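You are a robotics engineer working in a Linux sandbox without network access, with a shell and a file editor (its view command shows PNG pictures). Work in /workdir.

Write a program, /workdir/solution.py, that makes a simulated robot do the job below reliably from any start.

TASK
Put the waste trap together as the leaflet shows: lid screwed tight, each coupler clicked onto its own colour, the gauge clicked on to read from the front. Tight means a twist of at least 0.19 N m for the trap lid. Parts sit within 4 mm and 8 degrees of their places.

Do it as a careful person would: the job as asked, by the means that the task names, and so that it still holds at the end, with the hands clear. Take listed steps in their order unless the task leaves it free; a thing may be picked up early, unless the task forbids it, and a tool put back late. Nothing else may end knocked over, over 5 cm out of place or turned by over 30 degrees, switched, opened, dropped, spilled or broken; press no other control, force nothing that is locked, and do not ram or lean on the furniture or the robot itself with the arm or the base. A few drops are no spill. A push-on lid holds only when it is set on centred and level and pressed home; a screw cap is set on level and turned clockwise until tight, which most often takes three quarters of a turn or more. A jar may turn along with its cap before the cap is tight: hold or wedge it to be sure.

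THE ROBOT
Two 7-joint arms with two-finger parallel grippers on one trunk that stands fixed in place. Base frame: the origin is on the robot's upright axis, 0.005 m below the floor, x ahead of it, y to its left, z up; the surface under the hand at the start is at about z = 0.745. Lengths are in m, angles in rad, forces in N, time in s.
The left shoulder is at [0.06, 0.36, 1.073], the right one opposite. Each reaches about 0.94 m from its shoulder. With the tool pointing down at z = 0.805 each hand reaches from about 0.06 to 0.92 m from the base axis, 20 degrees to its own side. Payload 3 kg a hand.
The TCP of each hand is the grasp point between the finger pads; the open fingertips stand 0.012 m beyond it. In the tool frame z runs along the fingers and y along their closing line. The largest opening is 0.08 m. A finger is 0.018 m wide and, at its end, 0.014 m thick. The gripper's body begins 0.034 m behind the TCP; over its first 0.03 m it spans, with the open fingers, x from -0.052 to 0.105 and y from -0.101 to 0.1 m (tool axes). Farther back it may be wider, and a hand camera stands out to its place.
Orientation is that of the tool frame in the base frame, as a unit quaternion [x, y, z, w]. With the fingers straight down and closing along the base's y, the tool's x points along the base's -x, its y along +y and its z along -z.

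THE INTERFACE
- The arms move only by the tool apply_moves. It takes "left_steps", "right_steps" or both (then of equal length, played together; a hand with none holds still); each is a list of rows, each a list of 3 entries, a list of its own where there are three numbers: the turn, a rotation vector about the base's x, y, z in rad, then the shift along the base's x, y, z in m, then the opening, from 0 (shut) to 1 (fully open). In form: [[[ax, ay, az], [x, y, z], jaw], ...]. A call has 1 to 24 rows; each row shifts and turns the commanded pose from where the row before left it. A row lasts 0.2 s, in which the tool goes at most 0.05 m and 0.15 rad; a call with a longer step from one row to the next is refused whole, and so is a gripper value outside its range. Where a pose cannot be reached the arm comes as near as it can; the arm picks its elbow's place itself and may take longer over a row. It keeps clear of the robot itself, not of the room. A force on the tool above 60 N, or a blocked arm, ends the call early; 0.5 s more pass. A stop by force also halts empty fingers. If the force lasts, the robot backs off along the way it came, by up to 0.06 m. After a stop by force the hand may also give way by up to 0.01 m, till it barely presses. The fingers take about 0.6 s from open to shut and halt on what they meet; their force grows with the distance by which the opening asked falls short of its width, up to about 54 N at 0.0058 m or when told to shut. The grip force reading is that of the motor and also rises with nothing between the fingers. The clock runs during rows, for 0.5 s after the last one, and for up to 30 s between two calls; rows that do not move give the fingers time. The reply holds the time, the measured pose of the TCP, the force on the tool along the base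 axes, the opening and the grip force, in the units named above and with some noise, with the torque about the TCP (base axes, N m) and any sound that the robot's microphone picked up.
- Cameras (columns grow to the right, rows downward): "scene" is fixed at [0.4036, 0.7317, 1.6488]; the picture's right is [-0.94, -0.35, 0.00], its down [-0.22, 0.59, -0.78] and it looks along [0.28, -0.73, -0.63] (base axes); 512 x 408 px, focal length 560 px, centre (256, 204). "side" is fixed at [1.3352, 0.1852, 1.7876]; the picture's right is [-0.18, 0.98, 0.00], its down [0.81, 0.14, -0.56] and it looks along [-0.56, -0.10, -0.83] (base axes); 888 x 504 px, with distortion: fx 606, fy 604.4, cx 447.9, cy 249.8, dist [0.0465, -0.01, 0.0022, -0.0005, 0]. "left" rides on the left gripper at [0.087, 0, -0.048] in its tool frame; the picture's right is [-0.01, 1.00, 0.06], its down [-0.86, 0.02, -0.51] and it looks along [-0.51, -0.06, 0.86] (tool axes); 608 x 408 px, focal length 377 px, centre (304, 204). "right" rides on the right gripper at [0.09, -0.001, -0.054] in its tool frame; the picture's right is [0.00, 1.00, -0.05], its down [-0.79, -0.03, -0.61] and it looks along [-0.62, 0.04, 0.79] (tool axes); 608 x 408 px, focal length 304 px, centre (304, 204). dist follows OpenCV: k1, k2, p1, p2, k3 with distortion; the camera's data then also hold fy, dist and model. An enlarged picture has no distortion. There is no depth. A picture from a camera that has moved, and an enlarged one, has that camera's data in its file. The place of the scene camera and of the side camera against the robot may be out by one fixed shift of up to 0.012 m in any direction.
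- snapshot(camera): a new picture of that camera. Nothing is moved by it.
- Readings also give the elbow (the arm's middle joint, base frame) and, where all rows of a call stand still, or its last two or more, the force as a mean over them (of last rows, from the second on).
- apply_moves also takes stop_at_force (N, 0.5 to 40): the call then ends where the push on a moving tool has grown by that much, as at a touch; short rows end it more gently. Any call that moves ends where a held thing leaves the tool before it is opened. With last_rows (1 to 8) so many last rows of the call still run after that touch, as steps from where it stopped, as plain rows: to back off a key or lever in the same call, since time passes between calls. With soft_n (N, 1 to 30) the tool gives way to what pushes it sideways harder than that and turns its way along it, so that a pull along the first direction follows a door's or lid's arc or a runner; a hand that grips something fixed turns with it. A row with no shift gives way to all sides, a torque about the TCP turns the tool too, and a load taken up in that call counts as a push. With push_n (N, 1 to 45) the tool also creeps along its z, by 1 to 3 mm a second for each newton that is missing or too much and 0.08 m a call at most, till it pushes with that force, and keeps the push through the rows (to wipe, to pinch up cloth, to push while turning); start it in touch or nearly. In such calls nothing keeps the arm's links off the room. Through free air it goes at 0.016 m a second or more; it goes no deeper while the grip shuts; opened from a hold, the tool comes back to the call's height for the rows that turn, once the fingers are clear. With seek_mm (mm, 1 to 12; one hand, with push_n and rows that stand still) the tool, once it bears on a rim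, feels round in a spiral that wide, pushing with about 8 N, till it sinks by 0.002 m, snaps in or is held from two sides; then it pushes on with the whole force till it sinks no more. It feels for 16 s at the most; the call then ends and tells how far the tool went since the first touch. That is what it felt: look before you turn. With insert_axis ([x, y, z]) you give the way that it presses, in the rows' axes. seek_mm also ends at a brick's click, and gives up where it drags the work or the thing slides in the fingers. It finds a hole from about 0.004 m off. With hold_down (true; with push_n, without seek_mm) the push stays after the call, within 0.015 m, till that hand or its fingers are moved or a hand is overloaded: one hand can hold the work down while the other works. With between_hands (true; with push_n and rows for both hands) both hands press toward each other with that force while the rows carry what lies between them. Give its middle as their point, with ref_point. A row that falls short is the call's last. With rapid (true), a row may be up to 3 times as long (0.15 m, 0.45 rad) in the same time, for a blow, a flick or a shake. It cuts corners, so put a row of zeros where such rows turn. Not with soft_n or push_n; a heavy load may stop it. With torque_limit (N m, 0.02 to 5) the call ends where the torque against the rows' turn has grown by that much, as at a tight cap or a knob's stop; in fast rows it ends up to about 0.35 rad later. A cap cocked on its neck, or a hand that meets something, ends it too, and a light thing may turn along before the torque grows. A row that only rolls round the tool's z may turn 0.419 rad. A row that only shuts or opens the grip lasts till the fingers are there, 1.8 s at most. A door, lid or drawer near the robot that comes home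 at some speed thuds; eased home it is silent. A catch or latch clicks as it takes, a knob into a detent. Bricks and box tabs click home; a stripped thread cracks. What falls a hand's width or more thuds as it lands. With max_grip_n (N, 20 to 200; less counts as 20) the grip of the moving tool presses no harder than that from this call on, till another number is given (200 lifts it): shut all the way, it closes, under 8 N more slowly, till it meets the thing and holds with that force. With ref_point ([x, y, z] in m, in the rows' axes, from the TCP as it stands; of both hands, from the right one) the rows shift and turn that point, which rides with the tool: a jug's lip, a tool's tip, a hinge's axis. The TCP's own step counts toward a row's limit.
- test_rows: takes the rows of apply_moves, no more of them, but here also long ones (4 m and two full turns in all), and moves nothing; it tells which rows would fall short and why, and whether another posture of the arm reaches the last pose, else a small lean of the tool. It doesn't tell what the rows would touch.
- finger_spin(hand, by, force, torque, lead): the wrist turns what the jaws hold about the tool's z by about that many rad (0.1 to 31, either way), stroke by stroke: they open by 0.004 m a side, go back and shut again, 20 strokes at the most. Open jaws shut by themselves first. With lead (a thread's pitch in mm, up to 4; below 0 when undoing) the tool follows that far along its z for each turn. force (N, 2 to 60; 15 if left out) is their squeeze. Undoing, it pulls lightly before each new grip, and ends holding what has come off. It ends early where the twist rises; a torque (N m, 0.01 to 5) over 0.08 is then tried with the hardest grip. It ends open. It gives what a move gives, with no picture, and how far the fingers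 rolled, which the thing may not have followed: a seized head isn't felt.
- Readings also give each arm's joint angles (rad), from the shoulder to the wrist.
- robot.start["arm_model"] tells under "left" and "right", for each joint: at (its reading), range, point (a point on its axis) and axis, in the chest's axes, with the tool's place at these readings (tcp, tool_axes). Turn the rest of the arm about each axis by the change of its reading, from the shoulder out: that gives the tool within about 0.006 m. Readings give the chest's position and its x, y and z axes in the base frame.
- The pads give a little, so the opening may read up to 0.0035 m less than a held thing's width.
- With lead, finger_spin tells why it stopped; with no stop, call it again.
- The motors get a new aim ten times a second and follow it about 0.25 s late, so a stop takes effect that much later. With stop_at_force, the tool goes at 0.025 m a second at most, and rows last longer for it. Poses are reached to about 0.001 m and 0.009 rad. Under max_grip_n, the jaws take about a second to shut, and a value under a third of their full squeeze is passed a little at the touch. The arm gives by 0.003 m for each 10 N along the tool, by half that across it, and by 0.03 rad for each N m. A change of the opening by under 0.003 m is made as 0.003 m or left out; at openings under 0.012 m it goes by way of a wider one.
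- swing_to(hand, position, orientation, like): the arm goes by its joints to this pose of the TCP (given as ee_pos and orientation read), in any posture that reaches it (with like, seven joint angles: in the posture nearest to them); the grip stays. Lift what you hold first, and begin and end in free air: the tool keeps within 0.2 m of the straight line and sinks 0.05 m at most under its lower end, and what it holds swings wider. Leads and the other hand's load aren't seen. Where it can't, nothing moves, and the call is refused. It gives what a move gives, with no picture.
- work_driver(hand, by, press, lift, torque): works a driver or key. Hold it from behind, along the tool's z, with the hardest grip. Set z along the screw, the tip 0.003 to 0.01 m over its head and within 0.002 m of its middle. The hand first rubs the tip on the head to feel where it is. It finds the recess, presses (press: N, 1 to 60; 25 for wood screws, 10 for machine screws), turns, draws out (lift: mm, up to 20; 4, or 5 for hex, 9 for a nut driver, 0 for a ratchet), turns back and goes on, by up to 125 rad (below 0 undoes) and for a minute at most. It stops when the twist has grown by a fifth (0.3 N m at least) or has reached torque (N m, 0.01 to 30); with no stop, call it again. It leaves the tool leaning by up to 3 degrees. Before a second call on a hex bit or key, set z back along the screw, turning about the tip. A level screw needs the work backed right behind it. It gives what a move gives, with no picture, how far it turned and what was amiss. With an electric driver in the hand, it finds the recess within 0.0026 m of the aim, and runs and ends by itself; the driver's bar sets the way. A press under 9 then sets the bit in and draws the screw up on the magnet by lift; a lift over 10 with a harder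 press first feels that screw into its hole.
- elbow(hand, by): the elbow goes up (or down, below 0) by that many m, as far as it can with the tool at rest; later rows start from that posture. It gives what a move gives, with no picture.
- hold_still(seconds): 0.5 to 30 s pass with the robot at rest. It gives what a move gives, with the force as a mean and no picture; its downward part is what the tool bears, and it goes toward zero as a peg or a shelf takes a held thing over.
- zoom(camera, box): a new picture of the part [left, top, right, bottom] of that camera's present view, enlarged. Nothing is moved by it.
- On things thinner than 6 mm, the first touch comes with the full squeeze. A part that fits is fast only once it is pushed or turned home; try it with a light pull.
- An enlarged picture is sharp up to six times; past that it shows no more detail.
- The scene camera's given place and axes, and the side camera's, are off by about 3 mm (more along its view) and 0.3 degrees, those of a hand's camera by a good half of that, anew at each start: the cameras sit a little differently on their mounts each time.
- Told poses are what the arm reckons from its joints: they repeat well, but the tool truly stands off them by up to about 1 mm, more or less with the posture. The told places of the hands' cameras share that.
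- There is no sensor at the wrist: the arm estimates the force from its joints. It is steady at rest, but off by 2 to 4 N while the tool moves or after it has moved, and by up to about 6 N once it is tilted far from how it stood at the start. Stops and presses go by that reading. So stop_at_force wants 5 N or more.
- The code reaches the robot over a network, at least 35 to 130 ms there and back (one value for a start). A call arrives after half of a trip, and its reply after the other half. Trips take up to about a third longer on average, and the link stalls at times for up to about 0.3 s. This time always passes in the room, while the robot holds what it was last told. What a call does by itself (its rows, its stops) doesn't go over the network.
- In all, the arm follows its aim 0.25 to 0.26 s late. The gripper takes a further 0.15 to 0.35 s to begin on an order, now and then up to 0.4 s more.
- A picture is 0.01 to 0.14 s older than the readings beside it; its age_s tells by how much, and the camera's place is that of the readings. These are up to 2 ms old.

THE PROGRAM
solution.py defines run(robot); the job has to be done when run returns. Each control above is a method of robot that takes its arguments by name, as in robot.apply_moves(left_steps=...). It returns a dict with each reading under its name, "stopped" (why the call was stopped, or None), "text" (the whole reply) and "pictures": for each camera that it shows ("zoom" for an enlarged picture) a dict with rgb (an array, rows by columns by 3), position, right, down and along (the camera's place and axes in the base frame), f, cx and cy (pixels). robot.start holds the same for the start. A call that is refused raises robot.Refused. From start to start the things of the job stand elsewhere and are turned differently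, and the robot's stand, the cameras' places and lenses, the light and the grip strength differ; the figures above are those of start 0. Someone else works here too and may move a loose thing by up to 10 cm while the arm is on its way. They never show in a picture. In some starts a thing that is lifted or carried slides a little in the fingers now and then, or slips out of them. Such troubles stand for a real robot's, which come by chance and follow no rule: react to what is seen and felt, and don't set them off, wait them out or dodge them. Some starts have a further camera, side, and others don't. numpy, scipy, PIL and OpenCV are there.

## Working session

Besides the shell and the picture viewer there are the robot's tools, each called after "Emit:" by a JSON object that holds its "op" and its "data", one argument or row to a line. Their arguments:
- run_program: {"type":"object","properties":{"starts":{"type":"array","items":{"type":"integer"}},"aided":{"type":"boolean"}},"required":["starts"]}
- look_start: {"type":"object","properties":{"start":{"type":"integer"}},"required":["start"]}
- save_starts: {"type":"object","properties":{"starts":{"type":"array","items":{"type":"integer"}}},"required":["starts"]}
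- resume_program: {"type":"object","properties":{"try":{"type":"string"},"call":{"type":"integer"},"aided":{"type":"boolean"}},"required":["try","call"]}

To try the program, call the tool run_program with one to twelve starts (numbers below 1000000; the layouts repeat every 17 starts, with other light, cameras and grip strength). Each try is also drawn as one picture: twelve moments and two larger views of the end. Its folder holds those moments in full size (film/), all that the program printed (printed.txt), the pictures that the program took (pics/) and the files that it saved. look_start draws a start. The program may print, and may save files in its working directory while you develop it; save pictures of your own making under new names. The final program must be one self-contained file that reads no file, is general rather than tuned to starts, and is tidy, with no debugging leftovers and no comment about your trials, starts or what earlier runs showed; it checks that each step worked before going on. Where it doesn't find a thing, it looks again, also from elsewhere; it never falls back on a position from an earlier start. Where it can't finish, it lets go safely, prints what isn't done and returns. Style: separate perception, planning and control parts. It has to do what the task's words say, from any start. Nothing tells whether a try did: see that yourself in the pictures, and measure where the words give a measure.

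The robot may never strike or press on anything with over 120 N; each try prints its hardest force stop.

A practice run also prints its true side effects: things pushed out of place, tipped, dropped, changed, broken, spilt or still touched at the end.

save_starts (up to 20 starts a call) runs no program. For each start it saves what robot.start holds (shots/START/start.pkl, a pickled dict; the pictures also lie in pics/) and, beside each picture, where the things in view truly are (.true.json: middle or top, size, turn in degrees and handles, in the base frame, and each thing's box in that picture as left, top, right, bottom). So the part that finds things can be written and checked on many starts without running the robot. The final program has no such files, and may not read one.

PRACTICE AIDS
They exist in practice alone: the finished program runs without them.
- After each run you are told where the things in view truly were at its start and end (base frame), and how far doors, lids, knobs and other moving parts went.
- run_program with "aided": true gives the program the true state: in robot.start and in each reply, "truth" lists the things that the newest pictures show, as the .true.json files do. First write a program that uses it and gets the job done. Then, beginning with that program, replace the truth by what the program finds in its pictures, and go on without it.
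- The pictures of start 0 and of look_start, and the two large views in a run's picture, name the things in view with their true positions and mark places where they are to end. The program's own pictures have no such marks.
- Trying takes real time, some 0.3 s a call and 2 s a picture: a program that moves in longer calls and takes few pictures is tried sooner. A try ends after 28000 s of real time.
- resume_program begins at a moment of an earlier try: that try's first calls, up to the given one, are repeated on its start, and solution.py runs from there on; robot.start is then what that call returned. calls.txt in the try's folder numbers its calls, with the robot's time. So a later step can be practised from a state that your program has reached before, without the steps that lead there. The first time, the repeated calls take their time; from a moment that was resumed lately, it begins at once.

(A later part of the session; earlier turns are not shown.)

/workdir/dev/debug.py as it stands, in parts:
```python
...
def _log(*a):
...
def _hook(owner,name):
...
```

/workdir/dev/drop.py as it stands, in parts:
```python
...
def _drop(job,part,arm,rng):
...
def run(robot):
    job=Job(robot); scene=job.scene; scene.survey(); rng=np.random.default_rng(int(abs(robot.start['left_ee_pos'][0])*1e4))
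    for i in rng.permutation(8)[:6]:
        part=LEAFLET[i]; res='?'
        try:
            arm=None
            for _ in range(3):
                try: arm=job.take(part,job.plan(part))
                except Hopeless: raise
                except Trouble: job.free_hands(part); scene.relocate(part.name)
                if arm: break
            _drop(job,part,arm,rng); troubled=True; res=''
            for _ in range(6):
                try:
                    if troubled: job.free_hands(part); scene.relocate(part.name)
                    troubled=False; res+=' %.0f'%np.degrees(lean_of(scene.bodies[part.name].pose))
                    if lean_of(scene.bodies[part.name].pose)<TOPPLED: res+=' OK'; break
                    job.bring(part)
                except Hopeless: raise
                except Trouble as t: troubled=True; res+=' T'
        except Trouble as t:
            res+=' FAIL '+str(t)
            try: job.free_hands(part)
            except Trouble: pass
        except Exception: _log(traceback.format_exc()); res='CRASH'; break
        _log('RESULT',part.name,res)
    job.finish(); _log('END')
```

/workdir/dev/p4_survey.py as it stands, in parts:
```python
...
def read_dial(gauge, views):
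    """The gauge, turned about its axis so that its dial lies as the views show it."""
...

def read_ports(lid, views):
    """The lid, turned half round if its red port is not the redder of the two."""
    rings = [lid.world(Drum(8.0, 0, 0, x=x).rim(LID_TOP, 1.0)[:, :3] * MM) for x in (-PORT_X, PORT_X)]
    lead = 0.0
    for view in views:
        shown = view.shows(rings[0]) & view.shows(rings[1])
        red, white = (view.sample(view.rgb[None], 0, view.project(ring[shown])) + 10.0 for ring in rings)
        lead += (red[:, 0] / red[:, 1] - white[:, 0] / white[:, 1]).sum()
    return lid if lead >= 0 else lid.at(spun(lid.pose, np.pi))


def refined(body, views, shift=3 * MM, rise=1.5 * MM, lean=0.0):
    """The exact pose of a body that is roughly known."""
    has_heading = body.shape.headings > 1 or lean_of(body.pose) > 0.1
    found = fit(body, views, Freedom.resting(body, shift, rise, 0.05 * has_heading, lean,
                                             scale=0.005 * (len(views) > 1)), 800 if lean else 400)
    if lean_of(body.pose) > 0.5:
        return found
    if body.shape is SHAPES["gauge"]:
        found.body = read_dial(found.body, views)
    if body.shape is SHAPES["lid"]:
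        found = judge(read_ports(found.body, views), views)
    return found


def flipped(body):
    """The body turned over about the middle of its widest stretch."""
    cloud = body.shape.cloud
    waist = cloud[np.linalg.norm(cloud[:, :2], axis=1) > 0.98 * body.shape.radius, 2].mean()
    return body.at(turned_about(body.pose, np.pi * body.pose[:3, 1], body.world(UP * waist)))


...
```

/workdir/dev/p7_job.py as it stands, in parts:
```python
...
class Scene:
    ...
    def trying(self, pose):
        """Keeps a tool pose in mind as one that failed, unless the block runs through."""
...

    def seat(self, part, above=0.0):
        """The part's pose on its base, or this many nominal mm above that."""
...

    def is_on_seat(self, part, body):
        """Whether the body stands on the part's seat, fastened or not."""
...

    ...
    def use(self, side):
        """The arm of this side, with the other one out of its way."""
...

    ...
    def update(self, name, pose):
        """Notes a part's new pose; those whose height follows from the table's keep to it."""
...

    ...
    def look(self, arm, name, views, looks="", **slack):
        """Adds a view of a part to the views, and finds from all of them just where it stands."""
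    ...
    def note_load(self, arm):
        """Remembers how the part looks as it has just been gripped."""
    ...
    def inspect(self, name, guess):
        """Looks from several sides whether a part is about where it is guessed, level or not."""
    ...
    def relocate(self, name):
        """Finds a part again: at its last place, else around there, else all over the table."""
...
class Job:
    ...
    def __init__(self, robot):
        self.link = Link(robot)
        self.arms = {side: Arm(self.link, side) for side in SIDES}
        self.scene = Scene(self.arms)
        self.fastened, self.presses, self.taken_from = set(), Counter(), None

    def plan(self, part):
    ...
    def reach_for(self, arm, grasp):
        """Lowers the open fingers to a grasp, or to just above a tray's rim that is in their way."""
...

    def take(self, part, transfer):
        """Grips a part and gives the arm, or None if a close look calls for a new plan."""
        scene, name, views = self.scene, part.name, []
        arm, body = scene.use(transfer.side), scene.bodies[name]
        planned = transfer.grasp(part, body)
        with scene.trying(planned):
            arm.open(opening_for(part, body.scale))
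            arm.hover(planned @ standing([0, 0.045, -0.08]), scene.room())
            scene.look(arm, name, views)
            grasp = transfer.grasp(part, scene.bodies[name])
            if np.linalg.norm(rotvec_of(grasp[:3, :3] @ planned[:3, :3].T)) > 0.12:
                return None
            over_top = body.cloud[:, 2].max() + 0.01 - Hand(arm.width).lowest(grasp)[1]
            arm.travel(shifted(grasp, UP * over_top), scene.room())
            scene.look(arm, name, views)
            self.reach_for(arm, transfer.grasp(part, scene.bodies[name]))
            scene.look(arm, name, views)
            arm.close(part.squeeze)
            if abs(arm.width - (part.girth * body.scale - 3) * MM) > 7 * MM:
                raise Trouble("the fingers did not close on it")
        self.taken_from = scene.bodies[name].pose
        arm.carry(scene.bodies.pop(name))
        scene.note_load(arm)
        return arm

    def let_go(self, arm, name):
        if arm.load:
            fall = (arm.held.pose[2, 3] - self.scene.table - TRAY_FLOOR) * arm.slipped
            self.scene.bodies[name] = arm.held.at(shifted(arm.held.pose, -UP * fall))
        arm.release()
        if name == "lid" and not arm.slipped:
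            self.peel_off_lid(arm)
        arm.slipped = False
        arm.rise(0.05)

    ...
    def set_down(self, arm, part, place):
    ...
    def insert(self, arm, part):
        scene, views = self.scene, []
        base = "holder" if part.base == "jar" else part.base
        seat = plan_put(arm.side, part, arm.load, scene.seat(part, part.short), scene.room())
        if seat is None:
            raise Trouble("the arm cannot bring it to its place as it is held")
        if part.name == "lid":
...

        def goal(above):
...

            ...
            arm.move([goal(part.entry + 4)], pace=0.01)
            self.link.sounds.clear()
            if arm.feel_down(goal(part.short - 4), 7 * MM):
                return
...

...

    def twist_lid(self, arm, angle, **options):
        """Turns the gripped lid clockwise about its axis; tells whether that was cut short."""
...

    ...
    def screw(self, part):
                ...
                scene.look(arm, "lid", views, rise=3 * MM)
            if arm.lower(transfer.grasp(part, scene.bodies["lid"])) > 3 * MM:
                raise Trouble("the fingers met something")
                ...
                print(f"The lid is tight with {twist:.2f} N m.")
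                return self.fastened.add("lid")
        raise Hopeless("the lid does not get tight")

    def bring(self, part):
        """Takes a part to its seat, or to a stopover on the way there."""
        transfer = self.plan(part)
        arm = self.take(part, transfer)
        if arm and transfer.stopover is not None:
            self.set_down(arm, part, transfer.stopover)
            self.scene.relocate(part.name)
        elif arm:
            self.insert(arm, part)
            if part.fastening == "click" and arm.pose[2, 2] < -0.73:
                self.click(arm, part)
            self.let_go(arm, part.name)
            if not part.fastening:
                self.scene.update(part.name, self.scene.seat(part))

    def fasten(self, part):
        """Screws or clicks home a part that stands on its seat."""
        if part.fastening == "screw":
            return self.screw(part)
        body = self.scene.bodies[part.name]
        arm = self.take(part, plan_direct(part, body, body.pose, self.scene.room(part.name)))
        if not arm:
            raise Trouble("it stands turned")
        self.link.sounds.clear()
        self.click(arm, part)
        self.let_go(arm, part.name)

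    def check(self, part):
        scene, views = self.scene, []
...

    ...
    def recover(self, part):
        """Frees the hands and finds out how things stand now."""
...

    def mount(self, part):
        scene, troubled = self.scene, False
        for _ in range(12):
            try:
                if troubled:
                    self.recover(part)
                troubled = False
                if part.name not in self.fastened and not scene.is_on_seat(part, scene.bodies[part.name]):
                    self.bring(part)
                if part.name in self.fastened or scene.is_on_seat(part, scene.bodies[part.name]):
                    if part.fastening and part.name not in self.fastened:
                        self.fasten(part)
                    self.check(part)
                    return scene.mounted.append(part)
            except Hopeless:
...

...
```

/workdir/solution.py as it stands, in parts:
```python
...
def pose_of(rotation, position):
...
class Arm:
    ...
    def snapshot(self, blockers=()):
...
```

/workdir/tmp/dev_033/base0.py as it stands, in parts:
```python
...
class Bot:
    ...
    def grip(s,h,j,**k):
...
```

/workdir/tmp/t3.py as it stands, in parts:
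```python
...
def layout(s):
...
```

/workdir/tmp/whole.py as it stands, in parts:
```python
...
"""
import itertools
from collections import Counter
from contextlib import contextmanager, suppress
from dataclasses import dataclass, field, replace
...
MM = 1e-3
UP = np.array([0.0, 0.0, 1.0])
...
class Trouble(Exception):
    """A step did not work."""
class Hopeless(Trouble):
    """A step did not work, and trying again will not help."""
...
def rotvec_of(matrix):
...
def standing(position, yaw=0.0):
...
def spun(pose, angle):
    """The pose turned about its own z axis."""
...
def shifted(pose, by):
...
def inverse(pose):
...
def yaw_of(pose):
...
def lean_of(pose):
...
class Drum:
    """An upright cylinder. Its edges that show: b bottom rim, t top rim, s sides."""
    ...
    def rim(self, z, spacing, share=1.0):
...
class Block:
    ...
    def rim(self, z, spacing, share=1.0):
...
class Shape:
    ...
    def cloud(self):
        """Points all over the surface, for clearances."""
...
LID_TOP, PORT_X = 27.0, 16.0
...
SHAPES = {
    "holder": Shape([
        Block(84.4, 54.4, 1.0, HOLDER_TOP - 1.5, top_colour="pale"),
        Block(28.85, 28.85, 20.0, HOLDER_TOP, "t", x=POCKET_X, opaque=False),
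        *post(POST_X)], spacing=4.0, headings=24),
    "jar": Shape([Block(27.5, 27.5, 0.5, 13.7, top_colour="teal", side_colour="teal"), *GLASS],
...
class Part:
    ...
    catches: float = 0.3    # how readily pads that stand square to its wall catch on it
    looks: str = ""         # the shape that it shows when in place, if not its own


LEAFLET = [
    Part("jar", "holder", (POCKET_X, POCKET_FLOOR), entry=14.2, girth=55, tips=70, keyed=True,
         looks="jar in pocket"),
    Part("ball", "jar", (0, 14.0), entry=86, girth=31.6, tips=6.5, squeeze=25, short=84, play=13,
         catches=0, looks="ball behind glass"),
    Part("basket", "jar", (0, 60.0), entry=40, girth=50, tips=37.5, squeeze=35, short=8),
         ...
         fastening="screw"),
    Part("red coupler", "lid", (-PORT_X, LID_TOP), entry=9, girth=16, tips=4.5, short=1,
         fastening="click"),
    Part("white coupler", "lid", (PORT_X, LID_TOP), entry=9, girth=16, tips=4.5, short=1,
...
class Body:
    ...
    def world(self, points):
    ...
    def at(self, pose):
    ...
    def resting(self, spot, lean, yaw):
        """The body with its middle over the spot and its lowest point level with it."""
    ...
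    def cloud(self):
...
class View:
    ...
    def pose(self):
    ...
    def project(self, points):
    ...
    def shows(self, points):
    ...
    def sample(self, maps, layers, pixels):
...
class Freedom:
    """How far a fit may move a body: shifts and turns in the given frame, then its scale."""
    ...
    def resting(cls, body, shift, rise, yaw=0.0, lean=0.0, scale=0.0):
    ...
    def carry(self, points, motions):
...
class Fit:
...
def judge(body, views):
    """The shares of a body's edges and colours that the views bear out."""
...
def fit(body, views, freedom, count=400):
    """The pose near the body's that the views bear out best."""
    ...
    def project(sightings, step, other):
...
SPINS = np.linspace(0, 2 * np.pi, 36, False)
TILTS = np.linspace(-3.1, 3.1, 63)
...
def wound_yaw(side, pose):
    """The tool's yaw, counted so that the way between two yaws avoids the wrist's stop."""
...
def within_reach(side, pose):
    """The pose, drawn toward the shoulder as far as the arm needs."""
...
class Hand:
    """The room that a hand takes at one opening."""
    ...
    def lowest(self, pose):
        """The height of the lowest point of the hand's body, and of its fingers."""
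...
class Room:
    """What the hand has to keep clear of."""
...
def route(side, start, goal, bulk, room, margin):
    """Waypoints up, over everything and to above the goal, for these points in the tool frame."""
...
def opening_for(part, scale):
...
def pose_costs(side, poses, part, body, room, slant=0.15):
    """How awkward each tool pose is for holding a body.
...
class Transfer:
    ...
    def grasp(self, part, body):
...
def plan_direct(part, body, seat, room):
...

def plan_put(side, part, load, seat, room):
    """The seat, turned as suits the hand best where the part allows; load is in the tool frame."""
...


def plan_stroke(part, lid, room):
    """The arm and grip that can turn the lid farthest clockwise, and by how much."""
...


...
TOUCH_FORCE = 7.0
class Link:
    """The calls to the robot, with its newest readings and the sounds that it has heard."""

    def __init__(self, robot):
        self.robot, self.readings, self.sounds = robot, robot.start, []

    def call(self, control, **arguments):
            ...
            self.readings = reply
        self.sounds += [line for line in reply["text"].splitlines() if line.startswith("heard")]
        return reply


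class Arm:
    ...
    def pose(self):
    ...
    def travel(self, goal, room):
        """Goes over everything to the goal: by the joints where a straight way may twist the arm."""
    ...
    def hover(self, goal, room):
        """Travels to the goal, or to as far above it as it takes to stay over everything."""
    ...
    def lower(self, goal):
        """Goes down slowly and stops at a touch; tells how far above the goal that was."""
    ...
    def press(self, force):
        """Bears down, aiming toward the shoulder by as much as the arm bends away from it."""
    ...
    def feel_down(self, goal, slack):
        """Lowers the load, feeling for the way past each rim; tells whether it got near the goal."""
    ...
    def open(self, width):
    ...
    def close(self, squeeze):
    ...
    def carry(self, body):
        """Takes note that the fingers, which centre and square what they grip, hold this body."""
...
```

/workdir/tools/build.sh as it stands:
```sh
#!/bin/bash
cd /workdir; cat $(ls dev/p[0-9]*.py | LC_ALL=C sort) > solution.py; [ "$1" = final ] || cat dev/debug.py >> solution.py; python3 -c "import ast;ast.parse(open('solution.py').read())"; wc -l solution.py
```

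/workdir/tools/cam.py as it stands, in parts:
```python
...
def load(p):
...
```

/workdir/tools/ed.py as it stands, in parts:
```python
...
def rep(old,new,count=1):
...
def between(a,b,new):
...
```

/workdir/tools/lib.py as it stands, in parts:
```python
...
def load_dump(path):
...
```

```bash
cd /workdir && d=runs/041_start301; awk '/PLAN lid/{f=1} /PLAN red/{f=0} f' $d/log.txt | grep -E "look lid 2|peel|rock|CHECK|twist [01]\.[1-9]|!|lower" | cut -c1-120 | head -40; python3 tools/mont.py tmp/a.png 4 0.7 $d/v0047_jar.jpg $d/v0074_insp*.jpg $d/v0095_jar.jpg $d/v0097_jar.jpg $(ls $d/v0*_lid.jpg | sed -n 4p)
```

```text
187 322s   look lid 2 e0.92 c0.99 last0.92 sh1.00 at [ 797.7 -363.4  766.4] y-103
188 326s    lower [ 0.3 -0.4 -0.1] F[-0.2  0.6 -1.5] tw0.22 w77.4 z767.7 strain[ 0.3 -0.4 -0.1] q1 -0.1
200 340s    lower [0.8 0.2 9.9] F[ 1.2 -0.2 -1.3] tw-0.05 w58.6 z873.9 strain[0. 0. 0.] q1 -0.0
201 357s    ! ['the right tool went since the first touch: [0.0038, -0.0049, -0.0045]']
203 359s    lower [ 0.1 -0.1  5.8] F[-0.7  1.5 -2.1] tw-0.10 w58.6 z869.8 strain[0. 0. 0.] q1 -0.0
205 360s   peel q0.90 gap 4.6 lean 0.30
212 374s   look lid 2 e0.92 c0.93 last0.89 sh1.00 at [ 827.8 -119.7  867.8] y-145
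213 377s    lower [-0.3 -0.3 -0. ] F[1.4 0.5 0. ] tw0.25 w77.7 z869.2 strain[-0.3 -0.3 -0. ] q1 -0.3
226 395s    lower [ 0.6  0.6 19.6] F[-0.6  0.7 -0.4] tw-0.08 w58.6 z883.0 strain[0. 0. 0.] q1 -0.0
227 408s    ! ['the right tool went since the first touch: [0.0036, 0.0003, -0.0129]', 'stopped in row 2 (right hand): i
228 409s    lower [0.1 0.  6.6] F[-0.5  1.5 -0.9] tw-0.08 w58.6 z870.0 strain[0. 0. 0.] q1 -0.0
230 410s   peel q0.91 gap 3.9 lean 0.28
237 422s   look lid 2 e0.94 c0.96 last0.93 sh1.00 at [ 829.7 -118.6  868. ] y-51
238 426s    lower [-0.1 -0.4  0.5] F[ 1.   0.7 -2.3] tw0.06 w79.5 z869.9 strain[-0.1 -0.4  0.5] q1 -0.2
241 435s    twist 1.40 F[ 2.1 -2.7  8.1] tw0.15 w58.6 z869.0 strain[ 1.5 -1.   9.2] q1 -0.0
243 441s    twist 1.22 F[ 1.4 -4.8 18.4] tw0.07 w58.6 z868.2 strain[ 1.5 -1.3 14.3] q1 0.1
246 444s   peel q0.91 gap 6.3 lean 0.30
252 455s   look lid 2 e0.95 c0.96 last0.95 sh1.00 at [ 829.4 -119.   866.6] y159
253 458s    lower [-0.3 -1.   0.7] F[-1.   0.7 -0.9] tw-0.05 w79.8 z868.6 strain[-0.3 -1.   0.7] q1 -0.2
256 468s    twist 1.40 F[ 1.4 -1.4 10.3] tw-0.05 w58.9 z867.5 strain[ 1.5 -1.2  9.2] q1 -0.0
258 475s    twist 1.21 F[-1.  -5.6 15.2] tw-0.03 w58.9 z866.7 strain[ 1.4 -1.8 12.7] q1 0.2
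261 479s   peel q0.90 gap 6.2 lean 0.30
267 489s   look lid 2 e0.96 c0.96 last0.97 sh1.00 at [ 828.3 -119.   865.8] y9
268 493s    lower [-0.4  0.4 -0.1] F[-0.6  0.1 -1.8] tw0.21 w79.8 z867.1 strain[-0.4  0.4 -0.1] q1 -0.2
271 502s    twist 1.41 F[ 2.3 -0.9  8.3] tw-0.16 w58.0 z866.2 strain[ 1.2 -0.2  8.6] q1 0.0
273 504s    ! ['stopped in row 3 (right hand): the torque grew by the amount asked; the commanded pose is now the measur
273 504s    twist 0.13 F[ 1.6  0.4 -2. ] tw-0.03 w58.0 z866.3 strain[0. 0. 0.] q1 0.1
282 514s    ! ['stopped in row 4 (right hand): the torque grew by the amount asked; the commanded pose is now the measur
282 514s    twist 0.17 F[ 0.7 -0.1  0.2] tw-0.05 w58.0 z866.0 strain[0. 0. 0.] q1 0.1
291 526s    twist 0.73 F[ 1.7 -2.5 17.1] tw0.18 w58.0 z865.4 strain[ 1.9  0.1 12.4] q1 0.2
294 528s   peel q0.93 gap 6.8 lean 0.32
300 538s   look lid 2 e0.95 c0.98 last0.95 sh1.00 at [ 828.1 -118.4  864.4] y-140
301 542s    lower [ 0.4 -1.1  0.7] F[ 0.1  0.1 -1.8] tw0.16 w79.8 z866.4 strain[ 0.4 -1.1  0.7] q1 -0.2
304 553s    twist 1.40 F[3.3 0.3 9.3] tw0.03 w58.6 z865.8 strain[ 1.9 -1.2  9.7] q1 0.0
306 560s    twist 1.22 F[ 3.  -4.7 14.8] tw0.16 w58.6 z864.8 strain[ 2.1 -1.8 13.1] q1 0.2
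309 564s   peel q0.87 gap 7.0 lean 0.30
315 574s   look lid 2 e0.94 c0.98 last0.93 sh1.00 at [ 827.4 -119.5  863.1] y69
316 577s    lower [ 0.4 -0.2 -0.4] F[-0.4  1.6 -1.5] tw0.10 w79.8 z864.1 strain[ 0.4 -0.2 -0.4] q1 -0.2
319 586s    twist 1.40 F[ 1.9 -0.5  8.8] tw0.04 w58.9 z863.2 strain[ 2.2 -1.1  8.3] q1 0.1
321 594s    twist 1.21 F[ 1.9 -1.8 14.6] tw0.13 w58.9 z862.4 strain[ 1.8 -0.8 12. ] q1 0.2
```

View /workdir/tmp/a.png

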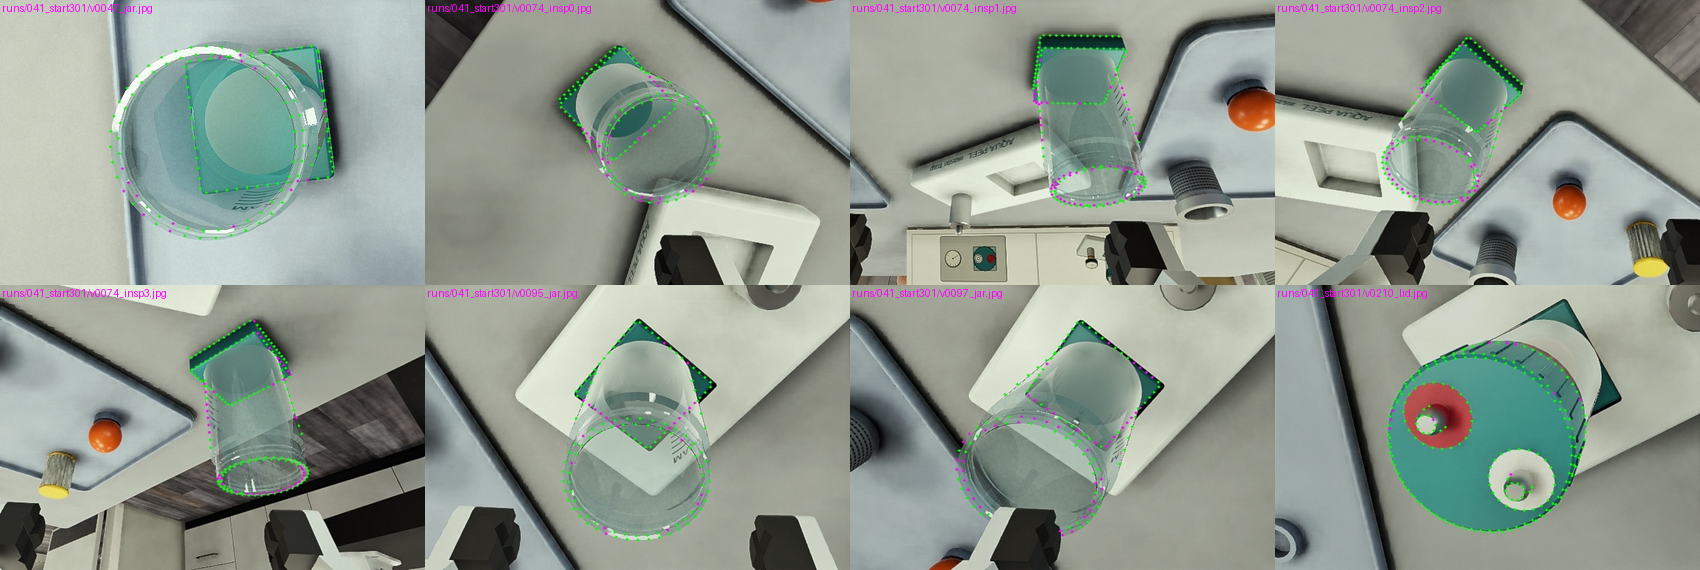

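```bash
cd /workdir && d=runs/041_start301; awk '$1>=184 && $1<=231' $d/log.txt | cut -c1-140; grep -E "calib|CHECK" $d/log.txt | cut -c1-140; grep -B3 -A3 "heard: pop" runs/038_start123/log.txt | cut -c1-120
```

```text
185 320s   look lid 1 e0.91 c0.98 last0.91 sh1.00 at [ 797.8 -363.2  766.6] y-103
187 322s   look lid 2 e0.92 c0.99 last0.92 sh1.00 at [ 797.7 -363.4  766.4] y-103
188 326s    lower [ 0.3 -0.4 -0.1] F[-0.2  0.6 -1.5] tw0.22 w77.4 z767.7 strain[ 0.3 -0.4 -0.1] q1 -0.1
189 326s   look lid 3 e0.90 c0.99 last0.88 sh0.72 at [ 797.7 -363.5  766.3] y-103
190 328s    close  F[-0.2  0.6 -1.5] tw0.22 w58.6 z767.8 strain[ 0.4 -0.4  0. ] q1 -0.1
193 332s   look holder 1 e0.92 c1.00 last0.92 sh0.47 at [ 832.4 -142.9  779.6] y-75
195 334s   look holder 2 e0.85 c0.98 last0.77 sh0.50 at [ 832.  -144.2  776.7] y-75
197 336s   look holder 3 e0.81 c0.98 last0.77 sh0.52 at [ 831.8 -144.1  777. ] y-75
198 336s   load q0.79/0.94 lid 147 moved [ 0.   0.5 -0.3] at [ 825.3 -115.2  896. ] y-146
200 340s    lower [0.8 0.2 9.9] F[ 1.2 -0.2 -1.3] tw-0.05 w58.6 z873.9 strain[0. 0. 0.] q1 -0.0
201 357s    ! ['the right tool went since the first touch: [0.0038, -0.0049, -0.0045]']
201 357s    seek  F[-3.1  4.2  5.8] tw-0.04 w58.6 z869.4 strain[0.  0.  4.7] q1 -0.0
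203 359s    lower [ 0.1 -0.1  5.8] F[-0.7  1.5 -2.1] tw-0.10 w58.6 z869.8 strain[0. 0. 0.] q1 -0.0
205 360s   peel q0.90 gap 4.6 lean 0.30
206 361s PLAN lid right tilt -0.3 cost 0.2 
210 372s   look lid 1 e0.95 c0.91 last0.95 sh1.00 at [ 827.9 -119.7  868.1] y-145
212 374s   look lid 2 e0.92 c0.93 last0.89 sh1.00 at [ 827.8 -119.7  867.8] y-145
213 377s    lower [-0.3 -0.3 -0. ] F[1.4 0.5 0. ] tw0.25 w77.7 z869.2 strain[-0.3 -0.3 -0. ] q1 -0.3
214 377s   look lid 3 e0.93 c0.94 last0.95 sh0.71 at [ 827.9 -119.7  868. ] y-145
215 380s    close  F[1.5 0.7 0. ] tw0.24 w58.6 z869.2 strain[-0.3 -0.2 -0. ] q1 -0.3
219 389s   look holder 1 e0.82 c1.00 last0.82 sh0.46 at [ 835.4 -147.2  779.5] y-76
221 390s   look holder 2 e0.68 c0.95 last0.59 sh0.54 at [ 835.2 -147.7  777.7] y-76
223 392s   look holder 3 e0.71 c0.97 last0.73 sh0.52 at [ 835.1 -147.7  777.7] y-76
224 392s   load q0.90/0.99 lid 147 moved [0. 0. 0.] at [ 829.  -118.8  896. ] y-46
226 395s    lower [ 0.6  0.6 19.6] F[-0.6  0.7 -0.4] tw-0.08 w58.6 z883.0 strain[0. 0. 0.] q1 -0.0
227 408s    ! ['the right tool went since the first touch: [0.0036, 0.0003, -0.0129]', 'stopped in row 2 (right hand): it sank and bears aga
227 408s    seek  F[-0.7  0.9 -1.1] tw0.01 w58.6 z870.0 strain[0.  0.  1.3] q1 -0.0
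228 409s    lower [0.1 0.  6.6] F[-0.5  1.5 -0.9] tw-0.08 w58.6 z870.0 strain[0. 0. 0.] q1 -0.0
230 410s   peel q0.91 gap 3.9 lean 0.28
21 39s   calib filter 6 q0.95 s0.979 [-2.   2.5 -2.4] [-0.5 -0.7 -1.1] at [790.8 174.6 771.4] y-90
34 88s   calib red coupler 6 q0.93 s0.972 [ 1.  -0.3 -2.7] [0.7 0.2 0.1] at [ 684.3 -326.6  763.3] y-90
97 192s CHECK jar [-0.2  0.5  0. ] yaw -0.0
122 228s CHECK ball [2.1 2.8 0. ] yaw 0.0
156 277s CHECK basket [-0.4  0.4  0. ] yaw -0.0
179 308s CHECK filter [-0.4  0.3  0. ] yaw 0.0
368 658s CHECK lid [ 0.8 -4.3  0.5] yaw -67.9
401 701s CHECK red coupler [-0.2 -0.2  0.3] yaw -139.9
431 742s CHECK white coupler [-1.8  0.8  1.3] yaw -129.7
458 780s CHECK gauge [-0.1 -0.2  0.3] yaw -0.1
298 477s    press  F[ 1.   0.9 28.2] tw0.02 w15.2 z880.1 strain[ 4.6 -1.3 18.6] q1 -0.1
299 478s    ! ['heard: snap']
299 478s    press  F[-0.5  1.4 29.4] tw0.03 w15.2 z876.3 strain[ 5.2 -1.2 19.4] q1 -0.1
300 479s    ! ['heard: pop']
301 480s    ! ['heard: snap']
303 482s   look red coupler 1 e0.86 c1.00 last0.86 sh0.80 err [-0.   1.4 -1.3] lean 1.2/0
305 484s   look red coupler 2 e0.92 c0.99 last0.94 sh1.00 err [-0.8  1.5 -0.3] lean 1.2/0
```

```bash
cd /workdir && d=runs/041_start303; sed -n 141,147p $d/calls.txt; ls $d/film | tr '\n' ' '; for f in runs/0[34]*/log.txt; do grep -B40 "slipped out" $f | grep -E "close  F|left the tool|PLAN" | tail -3 | cut -c1-110 | awk -v f=${f:5:13} '{printf "%s%s ; ", (NR==1?f" ":""), ($3=="close"?$1" "$2" close":$0)} END{if(NR)print ""}'; done | grep -v "^03[4-7]" | sed 's/stopped in //; s/: the held.*//; s/cost.*; \([0-9]* [0-9]*s close\)/\1/' | head -20
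```

```text
141 255.3 s apply_moves
142 255.3 s zoom
143 261.0 s apply_moves
144 262.7 s apply_moves
145 263.8 s apply_moves
146 265.5 s apply_moves
147 268.1 s apply_moves
00_0s.png 01_33s.png 02_85s.png 03_111s.png 04_147s.png 05_185s.png 06_218s.png 07_275s.png 08_359s.png 09_496s.png 10_700s.png 11_897s.png 033_start104/ 82 142s PLAN basket left tilt -0.2 90 154s close ; 91 156s    ! ['heard: thud', 'row 7 (left hand)
033_start105/ 34 81s PLAN jar left tilt -0.5 44 104s close ; 45 106s    ! ['row 8 (left hand)
038_start104/ 84 155s PLAN basket left tilt -0.2 92 166s close ; 94 168s    ! ['row 5 (left hand)
041_start303/ 132 237s PLAN basket right tilt -0.8 141 255s close ; 144 263s    ! ['heard: thud', 'row 7 (right hand)
041_start304/ 46 116s PLAN jar left tilt -0.2 56 140s close ; 58 142s    ! ['row 4 (left hand)
041_start306/ 405 727s PLAN gauge right tilt 0.2 413 742s close ; 415 744s    ! ['heard: thud', 'row 5 (right hand)
```

```bash
cd /workdir && tools/build.sh final; cat >> solution.py <<'EOF'
def run(robot):
    np.set_printoptions(precision=3, suppress=True)
    r=robot.start; P=pose_of(Rotation.from_quat(r['right_orientation']).as_matrix(), r['right_ee_pos'])
    print(P[:3,3],P[:3,2],np.array(r['right_joint angles']),r['right_width'])
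    ims=[]
    for c in ('scene','right','scene'):
        s=robot.snapshot(camera=c); print([(t['centre'],t['tilt']) for t in s['truth'] if 'basket' in t['name']])
        cv2.imwrite('x%d.png'%len(ims),s['pictures'][c]['rgb'][...,::-1]); ims.append(0)
EOF
```

```text
1970 solution.py
```

Emit:
{"op": "resume_program", "data": {
  "try": "041_start303",
  "call": 144,
  "aided": true
}}

```text
start 303: the program ran to its end; ended at 263 s after 3 calls; force stops 0; side effects: trap basket on the floor; picture: runs/043_start303/film.png
truly, at the start (base frame, m): waste trap holder middle [0.833, -0.186, 0.782], turned -78.0 degrees; waste jar middle [0.896, 0.117, 0.8], turned -98.0 degrees; float ball middle [0.751, 0.037, 0.771], turned -101.0 degrees; strainer basket middle [0.875, 0.013, 0.776], turned -101.0 degrees; pleated filter middle [0.771, 0.141, 0.774], turned -101.0 degrees; trap lid middle [0.798, -0.384, 0.769], turned -98.0 degrees; hose coupler middle [0.679, -0.356, 0.767], turned -98.0 degrees; hose coupler middle [0.671, -0.414, 0.767], turned -98.0 degrees; vacuum gauge middle [0.769, -0.482, 0.767], turned -98.0 degrees; fittings tray middle [0.733, -0.423, 0.754], turned -98.0 degrees; blue plug middle [0.776, -0.675, 0.754], turned 73.0 degrees; yellow plug middle [0.804, -0.663, 0.754], turned 74.0 degrees; blue plug middle [0.772, -0.701, 0.754], turned 72.0 degrees; red plug middle [0.831, -0.652, 0.754], turned -86.0 degrees
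truly, at the end (base frame, m): waste trap holder middle [0.833, -0.186, 0.782], turned -78.0 degrees; waste jar middle [0.827, -0.157, 0.808], turned -78.0 degrees; float ball middle [0.828, -0.163, 0.788], turned -166.0 degrees; strainer basket middle [0.444, -0.117, 0.172], turned 94.0 degrees; pleated filter middle [0.771, 0.141, 0.774], turned -101.0 degrees; trap lid middle [0.798, -0.384, 0.769], turned -98.0 degrees; hose coupler middle [0.679, -0.356, 0.767], turned -98.0 degrees; hose coupler middle [0.671, -0.414, 0.767], turned -98.0 degrees; vacuum gauge middle [0.769, -0.482, 0.767], turned -98.0 degrees; fittings tray middle [0.733, -0.423, 0.754], turned -98.0 degrees; jar tray middle [0.823, 0.077, 0.754], turned -101.0 degrees
[ 0.664 -0.171  0.922] [-0.717  0.008 -0.697] [ 0.463  1.203 -0.644  0.649  0.689  2.201  0.124] 0.0343
[([0.509, -0.131, 0.617], 165)]
[([0.478, -0.124, 0.443], 135)]
[([0.455, -0.119, 0.271], 111)]
```

```bash
cd /workdir && cat tmp/t3.py; grep -h "PLAN" runs/0{33,38,41}_*/log.txt | awk '{for(i=1;i<=NF;i++) if($i=="tilt") t=$(i+1); if(t<=-0.6||t>=0.6) print $4,t,($0~/via/?"via":"")}' | sort | uniq -c | sort -k2 | tr '\n' ';'
```

```text
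import sys; sys.path.insert(0,'tools')
from lib import *
from tab import truth
def layout(s):
    T={}; C=[]
    ts=truth(s)
    for f in glob.glob(f'runs/01[48]_start{s}/data.pkl'): ts+=[t for t in pickle.load(open(f,'rb'))[1].values()]
    for t in ts:
        if t['name']=='hose coupler': C.append(t)
        else: T[t['name']]=t
    C.sort(key=lambda t:t['centre'][1]); T['white'],T['red']=C[0],C[-1]
    sc=T['waste trap holder']['size'][0]/0.170
    return {NAMES[n]:Body(SHAPES[NAMES[n]],standing([*t['centre'][:2],t['foot_top_z'][0]],np.radians(t['yaw'])),sc) for n,t in T.items() if n in NAMES}
if __name__=='__main__':
  for s in map(int,sys.argv[1:]):
    B=layout(s); table=B['holder'].pose[2,3]; B0=list(B.values()); out='%d:'%s; t0=time.time()
    for p in LEAFLET:
        base=B[p.base]; seat=pose_of(base.pose[:3,:3],base.world(np.array([p.seat[0],0,p.seat[1]])*MM))
        room=Room([b for n,b in B.items() if n!=p.name],table,[]); rel=shifted(seat,UP*p.short*MM*base.scale)
        t=plan_direct(p,B[p.name],rel,room); out+=' | %s %s %.1f c%.1f'%(p.name[:3],t.side[:1],(TILTS[t.grip[0]] if t.grip else 9),t.cost)
        if t.cost>1.2:
            sp=[]
            for q in spots_between([b.middle for b in B0],table+0.004):
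                if room.tree.query(q[:2])[0]>0.06 and all(np.linalg.norm(q-o)>0.06 for o in sp): sp.append(q)
            r=plan_relay(p,B[p.name],rel,room,sp[:6]); out+=' RELAY %s %.1f c%.1f'%(r.side[:1],(TILTS[r.grip[0]] if r.grip else 9),r.cost)+(str(r.stopover[:2,3]) if r.stopover is not None else '')
        B[p.name]=B[p.name].at(seat@standing([0,0,0],0.31*(p.name=='lid')))
        if p.name=='lid':
            k,l=plan_stroke(p,B['lid'],room); out+=' stroke %s %.1f %.1f'%(k.side[:1],(TILTS[k.grip[0]] if k.grip else 9),l)
    print(out,'t%.0f'%(time.time()-t0),flush=True)
      2 basket -0.6 ;      3 basket -0.7 ;      2 basket -0.8 ;      1 basket -1.3 via;      1 basket 0.7 via;      1 basket 0.8 ;      2 filter -0.7 ;      1 gauge -0.6 ;      1 gauge -0.7 ;      1 gauge -2.8 via;      2 jar -0.6 via;      2 jar -0.7 via;      1 jar 0.8 via;      1 lid -0.6 ;      1 lid -0.6 via;      1 lid -0.7 via;      1 red -0.6 ;
```

```bash
cd /workdir && cat > tmp/w9.py <<'EOF'
import sys,os; os.environ['OMP_NUM_THREADS']='1'; os.environ['OPENBLAS_NUM_THREADS']='1'; sys.path.insert(0,'/workdir/tools'); sys.path.insert(0,'/workdir/tmp')
from t3 import *
import inspect
from multiprocessing import Pool
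def one(s):
    B=layout(s); table=B['holder'].pose[2,3]; out='%d:'%s
    for p in LEAFLET:
        base=B[p.base]; seat=pose_of(base.pose[:3,:3],base.world(np.array([p.seat[0],0,p.seat[1]])*MM))
        room=Room([b for n,b in B.items() if n!=p.name],table,[]); rel=shifted(seat,UP*p.short*MM*base.scale); b=B[p.name]
        t=plan_direct(p,b,rel,room)
        if np.isfinite(t.cost):
            g=t.grasp(p,b); load=b.at(inverse(g)@b.pose)
            st=plan_put(t.side,p,load,rel,room) if len(inspect.signature(plan_put).parameters)==5 else plan_put(t.side,g,p,load,rel,room)
            goal=shifted(st@inverse(load.pose),UP*(p.entry+40-p.short)*MM); goal=within_reach(t.side,shifted(goal,0.05*goal[:3,1]))
            path=route(t.side,g,goal,np.vstack([Hand(0.05).shape.cloud,load.cloud]),room,0.015)
            P=np.array([q[:2,3] for q in path]); dev=np.linalg.norm(P-np.linspace(P[0],P[-1],len(P)),axis=1).max(); sw=abs(wound_yaw(t.side,goal)-wound_yaw(t.side,g))
            if dev>0.03 or sw>2.5: out+=' | %s %s t%.1f c%.1f sw%.1f dev%.0f x%.2f'%(p.name[:3],t.side[0],TILTS[t.grip[0]],t.cost,sw,dev*100,P[:,0].min())
        B[p.name]=b.at(seat@standing([0,0,0],0.31*(p.name=='lid')))
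    return out
with Pool(2) as p:
    for r in p.imap(one,range(17)): print(r,flush=True)
EOF
python3 tmp/w9.py
```

```text
0: | bal r t-0.1 c0.0 sw3.3 dev0 x0.76 | bas r t-0.6 c0.9 sw4.7 dev12 x0.71
1: | bal r t-0.1 c0.1 sw4.2 dev1 x0.76
2:
3: | fil r t-0.4 c0.5 sw4.9 dev9 x0.70
4:
5: | red l t-0.3 c0.3 sw5.0 dev2 x0.68
6: | lid l t-0.5 c0.6 sw4.4 dev3 x0.72
7: | red l t-0.2 c0.2 sw2.6 dev1 x0.72
8: | lid l t-0.6 c0.9 sw4.8 dev9 x0.69
9: | lid l t-0.3 c0.2 sw2.9 dev0 x0.72
10:
11: | bal l t-0.2 c0.2 sw3.2 dev0 x0.70 | bas l t-0.3 c0.2 sw4.3 dev7 x0.75 | fil l t-0.3 c0.2 sw2.7 dev0 x0.69 | lid r t-0.3 c0.3 sw5.3 dev7 x0.77 | red r t-0.4 c0.3 sw3.4 dev0 x0.72
12: | bal r t-0.3 c0.2 sw5.3 dev8 x0.74 | whi r t-0.2 c0.2 sw2.5 dev0 x0.67
13: | bal l t-0.2 c0.1 sw3.0 dev0 x0.69 | fil l t-0.2 c0.2 sw3.5 dev0 x0.69 | lid r t-0.3 c0.3 sw5.3 dev7 x0.76 | red r t-0.4 c0.3 sw2.8 dev0 x0.71 | whi r t-0.4 c0.8 sw2.6 dev0 x0.71
14: | bas r t-0.8 c1.5 sw5.0 dev22 x0.65 | fil r t-0.5 c0.7 sw5.4 dev13 x0.70
15: | lid l t-0.3 c0.2 sw3.1 dev0 x0.73
16: | whi l t-0.4 c0.6 sw5.4 dev6 x0.71
```

```bash
cd /workdir && cp -r dev tmp/dev_041 && python3 - <<'EOF'
import sys; sys.path.insert(0,'/workdir/tools')
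from ed import *
between('def plan_put(','def plan_stroke','''def plan_put(side, tool, part, load, seat, room):
    """The seat, spun as suits the hand best where the part allows; load is in the tool frame."""
    seats = [spun(seat, spin) for spin in (SPINS[:1] if part.keyed else SPINS)]
    goals = np.array(seats) @ inverse(load.pose)
    swings = np.abs([wound_yaw(side, goal) - wound_yaw(side, tool) for goal in goals])
    costs = pose_costs(side, goals, part, load.at(seat), room) + 0.025 * swings ** 2
    return seats[costs.argmin()] if np.isfinite(costs.min()) else None


''')
rep('plan_put(arm.side, part, arm.load,','plan_put(arm.side, arm.pose, part, arm.load,')
EOF
python3 tmp/w9.py
```

```text
0:
1:
2:
3:
4:
5:
6:
7:
8:
9:
10:
11: | bal l t-0.2 c0.2 sw3.0 dev0 x0.70 | bas l t-0.3 c0.2 sw4.3 dev7 x0.75 | fil l t-0.3 c0.2 sw2.7 dev0 x0.69 | lid r t-0.3 c0.3 sw5.0 dev6 x0.77 | red r t-0.4 c0.3 sw3.4 dev0 x0.72
12: | whi r t-0.2 c0.2 sw2.5 dev0 x0.67
13: | bal l t-0.2 c0.1 sw2.8 dev0 x0.69 | fil l t-0.2 c0.2 sw3.3 dev0 x0.69 | lid r t-0.3 c0.3 sw4.9 dev7 x0.76 | red r t-0.4 c0.3 sw2.8 dev0 x0.71 | whi r t-0.4 c0.8 sw2.6 dev0 x0.71
14:
15:
16:
```

```bash
cd /workdir && python3 - <<'EOF'
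import sys; sys.path.insert(0,'/workdir/tools')
from ed import *
between('def read_ports(','def flipped','''def read_ports(lid, views):
    """The lid, turned about its axis so that its red and white ports are where the views show them."""
    lid = max((lid.at(spun(lid.pose, angle)) for angle in np.linspace(0, np.pi, 45, False)),
              key=lambda each: judge(each, views).edges)
    rings = [lid.world(Drum(8.0, 0, 0, x=x).rim(LID_TOP, 1.0)[:, :3] * MM) for x in (-PORT_X, PORT_X)]
    lead = 0.0
    for view in views:
        shown = view.shows(rings[0]) & view.shows(rings[1])
        red, white = (view.sample(view.rgb[None], 0, view.project(ring[shown])) + 10.0 for ring in rings)
        lead += (red[:, 0] / red[:, 1] - white[:, 0] / white[:, 1]).sum()
    return lid if lead >= 0 else lid.at(spun(lid.pose, np.pi))


def refined(body, views, shift=3 * MM, rise=1.5 * MM, lean=0.0):
    """The exact pose of a body that is roughly known."""
    def fitted(guess):
        has_heading = guess.shape.headings > 1 or lean_of(guess.pose) > 0.1
        freedom = Freedom.resting(guess, shift, rise, 0.05 * has_heading, lean, 0.005 * (len(views) > 1))
        return fit(guess, views, freedom, 800 if lean else 400)

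    found = fitted(body)
    if lean_of(body.pose) > 0.5:
        return found
    if body.shape is SHAPES["gauge"]:
        found.body = read_dial(found.body, views)
    if body.shape is SHAPES["lid"]:
        found = fitted(body.at(read_ports(found.body, views).pose))
    return found


''')
rep('''        self.sounds += [line for line in reply["text"].splitlines() if line.startswith("heard")]
        return reply
''','''        for line in reply["text"].splitlines():
            for sound in re.findall("snap|click|pop", line) if line.startswith("heard") else ():
                self.clicked = sound != "pop"
        return reply
''')
rep('''    """The calls to the robot, with its newest readings and the sounds that it has heard."""
''','''    """The calls to the robot, its newest readings, and whether a push fit was last heard going home."""
''')
rep('self.robot, self.readings, self.sounds = robot, robot.start, []','self.robot, self.readings, self.clicked = robot, robot.start, False')
rep('import itertools\n','import itertools\nimport re\n')
rep('''    looks: str = "" ''','''    crown: tuple = ()       # girth and tips for pressing on it from above
    looks: str = "" ''')
rep('''girth=16, tips=4.5, short=1,
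         fastening="click"),''','''girth=16, tips=4.5, short=1,
         fastening="click", crown=(7, 20)),''',2)
rep('''keyed=True,
         fastening="click"),''','''keyed=True,
         fastening="click", crown=(0, 33)),''')
rep('self.fastened, self.presses, self.taken_from = set(), Counter(), None','self.lid_tight, self.pushes, self.taken_from = False, Counter(), None')
between('    def take(self, part, transfer):','    def let_go','''    def grip(self, part, transfer):
        """Grips a part and gives the arm, or None if a close look calls for a new plan."""
        scene, name, views = self.scene, part.name, []
        arm, body = scene.use(transfer.side), scene.bodies[name]
        planned = transfer.grasp(part, body)
        with scene.trying(planned):
            arm.open(opening_for(part, body.scale))
            arm.hover(planned @ standing([0, 0.045, -0.08]), scene.room())
            scene.look(arm, name, views)
            grasp = transfer.grasp(part, scene.bodies[name])
            if np.linalg.norm(rotvec_of(grasp[:3, :3] @ planned[:3, :3].T)) > 0.12:
                return None
            over_top = body.cloud[:, 2].max() + 0.01 - Hand(arm.width).lowest(grasp)[1]
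            arm.travel(shifted(grasp, UP * over_top), scene.room())
            scene.look(arm, name, views)
            self.reach_for(arm, transfer.grasp(part, scene.bodies[name]))
            scene.look(arm, name, views)
            arm.close(part.squeeze)
            if abs(arm.width - (part.girth * body.scale - 3) * MM) > 7 * MM:
                raise Trouble("the fingers did not close on it")
        return arm

    def take(self, arm, part):
        """Notes that the gripped part now goes with the hand."""
        self.taken_from = self.scene.bodies[part.name].pose
        arm.carry(self.scene.bodies.pop(part.name))
        self.scene.note_load(arm)

''')
between('''            self.link.sounds.clear()
            if arm.feel_down''','    def twist_lid','''            start = arm.pose
            sunk = arm.feel_down(goal(part.short - 4), 7 * MM)
            dragged = (arm.pose - start)[:3, 3] * [1, 1, 0]
            scene.update("holder", shifted(scene.bodies["holder"].pose, dragged * sunk))
            if sunk:
                return
        raise Trouble("it does not go in")

    def click(self, arm):
        """Presses harder and harder until a click is heard."""
        for force in range(12, 54, 5):
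            if force == 12 or not self.link.clicked:
                arm.press(force)

    def push_home(self, part):
        """Clicks a part home with the fingertips on top of it, which needs no friction."""
        self.pushes[part.name] += 1
        top, body = replace(part, girth=part.crown[0], tips=part.crown[1]), self.scene.bodies[part.name]
        transfer = plan_direct(top, body, body.pose, self.scene.room(part.name))
        if self.pushes[part.name] > 4 or np.isinf(transfer.cost):
            raise Hopeless(f"the {part.name} does not click")
        arm = self.grip(top, transfer)
        if arm:
            arm.press(TOUCH_FORCE)
            self.click(arm)
            self.let_go(arm, part.name)
        if not self.link.clicked:
            raise Trouble("it has not clicked")

''')
rep('''                return self.fastened.add("lid")''','''                self.lid_tight = True
                return''')
rep('''            if arm.lower(transfer.grasp(part, scene.bodies["lid"])) > 3 * MM:''','''            if not scene.is_on_seat(part, scene.bodies["lid"]):
                raise Trouble("it does not sit right")
            if arm.lower(transfer.grasp(part, scene.bodies["lid"])) > 3 * MM:''')
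between('    def bring(self, part):','    def check(self','''    def bring(self, part):
        """Takes a part to its seat, or to a stopover on the way; tells whether it has arrived."""
        transfer = self.plan(part)
        arm = self.grip(part, transfer)
        if not arm:
            return False
        self.take(arm, part)
        if transfer.stopover is not None:
            self.set_down(arm, part, transfer.stopover)
            self.scene.relocate(part.name)
            return False
        self.insert(arm, part)
        if part.fastening == "click" and arm.pose[2, 2] < -0.73:
            self.click(arm)
        self.let_go(arm, part.name)
        if not part.fastening:
            self.scene.update(part.name, self.scene.seat(part))
        return True

    def is_fast(self, part):
        return {"screw": self.lid_tight, "click": self.link.clicked}.get(part.fastening, False)

    def fasten(self, part):
        if part.fastening and not self.is_fast(part):
            (self.screw if part.fastening == "screw" else self.push_home)(part)

''')
between('    def mount(self, part):','            except Hopeless:','''    def mount(self, part):
        """Does one step of the leaflet, and starts it anew from how things stand if it goes wrong."""
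        scene, troubled, self.link.clicked = self.scene, False, False
        for _ in range(12):
            try:
                if troubled:
                    self.recover(part)
                troubled = False
                if self.is_fast(part) or scene.is_on_seat(part, scene.bodies[part.name]) or self.bring(part):
                    self.fasten(part)
                    self.check(part)
                    scene.mounted.append(part)
                    return
''')
EOF
grep -n "sounds\|fastened\|\.take(" dev/p*.py dev/d*.py; cat dev/drop.py
python3 - <<'EOF'
import sys; sys.path.insert(0,'/workdir/tools')
from lib import *
for f in sorted(glob.glob('/workdir/runs/041_start307/d*_lid.pkl')):
    n,b,V,t,d=load_dump(f); t0=time.time(); r=refined(b,V[:3]); print(f,np.degrees(yaw_of(b.pose)),np.degrees(yaw_of(r.body.pose)),r.edges,time.time()-t0)
EOF
```

```text
dev/p7_job.py:40:        """Whether the body stands on the part's seat, fastened or not."""
dev/p7_job.py:451:        self.take(arm, part)
dev/drop.py:19:                try: arm=job.take(part,job.plan(part))

# ---------------- drop test harness ----------------
def _drop(job,part,arm,rng):
    scene=job.scene
    goal=pose_of(arm.pose[:3,:3],(scene.seat(part,part.entry+40)@inverse(arm.load.pose))[:3,3])
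    path=route(arm.side,arm.pose,within_reach(arm.side,goal),arm.bulk,scene.room(),0.015)
    up=path[0][2,3]-arm.pose[2,3]; way=unit((goal[:3,3]-arm.pose[:3,3])*[1,1,0])*0.03
    n=1+int(up/0.04); steps=[UP*up/n]*n+[way]*3; k=int(rng.integers(max(1,n-2),n+1))
    rows=[[[0,0,0],list(map(float,s)),0.0 if i<k else min(1,(arm.width+0.008)/0.08)] for i,s in enumerate(steps[:k+3])]
    job.link.call('apply_moves',**{arm.side+'_steps':rows+[[[0,0,0],[0,0,0],rows[-1][2]]]*3}); arm.aim=arm.pose[:3,3]; arm.slipped=True
    _log('DROPPED',part.name)
def run(robot):
    job=Job(robot); scene=job.scene; scene.survey(); rng=np.random.default_rng(int(abs(robot.start['left_ee_pos'][0])*1e4))
    for i in rng.permutation(8)[:6]:
        part=LEAFLET[i]; res='?'
        try:
            arm=None
            for _ in range(3):
                try: arm=job.take(part,job.plan(part))
                except Hopeless: raise
                except Trouble: job.free_hands(part); scene.relocate(part.name)
                if arm: break
            _drop(job,part,arm,rng); troubled=True; res=''
            for _ in range(6):
                try:
                    if troubled: job.free_hands(part); scene.relocate(part.name)
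                    troubled=False; res+=' %.0f'%np.degrees(lean_of(scene.bodies[part.name].pose))
                    if lean_of(scene.bodies[part.name].pose)<TOPPLED: res+=' OK'; break
                    job.bring(part)
                except Hopeless: raise
                except Trouble as t: troubled=True; res+=' T'
        except Trouble as t:
            res+=' FAIL '+str(t)
            try: job.free_hands(part)
            except Trouble: pass
        except Exception: _log(traceback.format_exc()); res='CRASH'; break
        _log('RESULT',part.name,res)
    job.finish(); _log('END')
/workdir/runs/041_start307/d0419_lid.pkl 32.90015275663631 56.06223306629664 0.9142419601837672 1.2246932983398438
/workdir/runs/041_start307/d0538_lid.pkl 35.06737431864164 56.19918517897931 0.9038167938931297 1.1773316860198975
```

```bash
cd /workdir && sed -i 's/if force == 12 or not self.link.clicked:/if not self.link.clicked:/' dev/p7_job.py && python3 - <<'EOF'
s=open('/workdir/dev/drop.py').read()
s=s.replace('arm=job.take(part,job.plan(part))','arm=job.grip(part,job.plan(part))').replace('            _drop(job,part,arm,rng);','            job.take(arm,part); _drop(job,part,arm,rng);')
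open('/workdir/dev/drop.py','w').write(s)
EOF
tools/build.sh; cat >> solution.py <<'EOF'
@_hook(Job,'click')
def _(old,s,arm):
    if not arm.load: _log('PUSH lean %.2f'%np.arccos(-arm.pose[2,2])); old(s,arm)
EOF
```

```text
2101 solution.py
```

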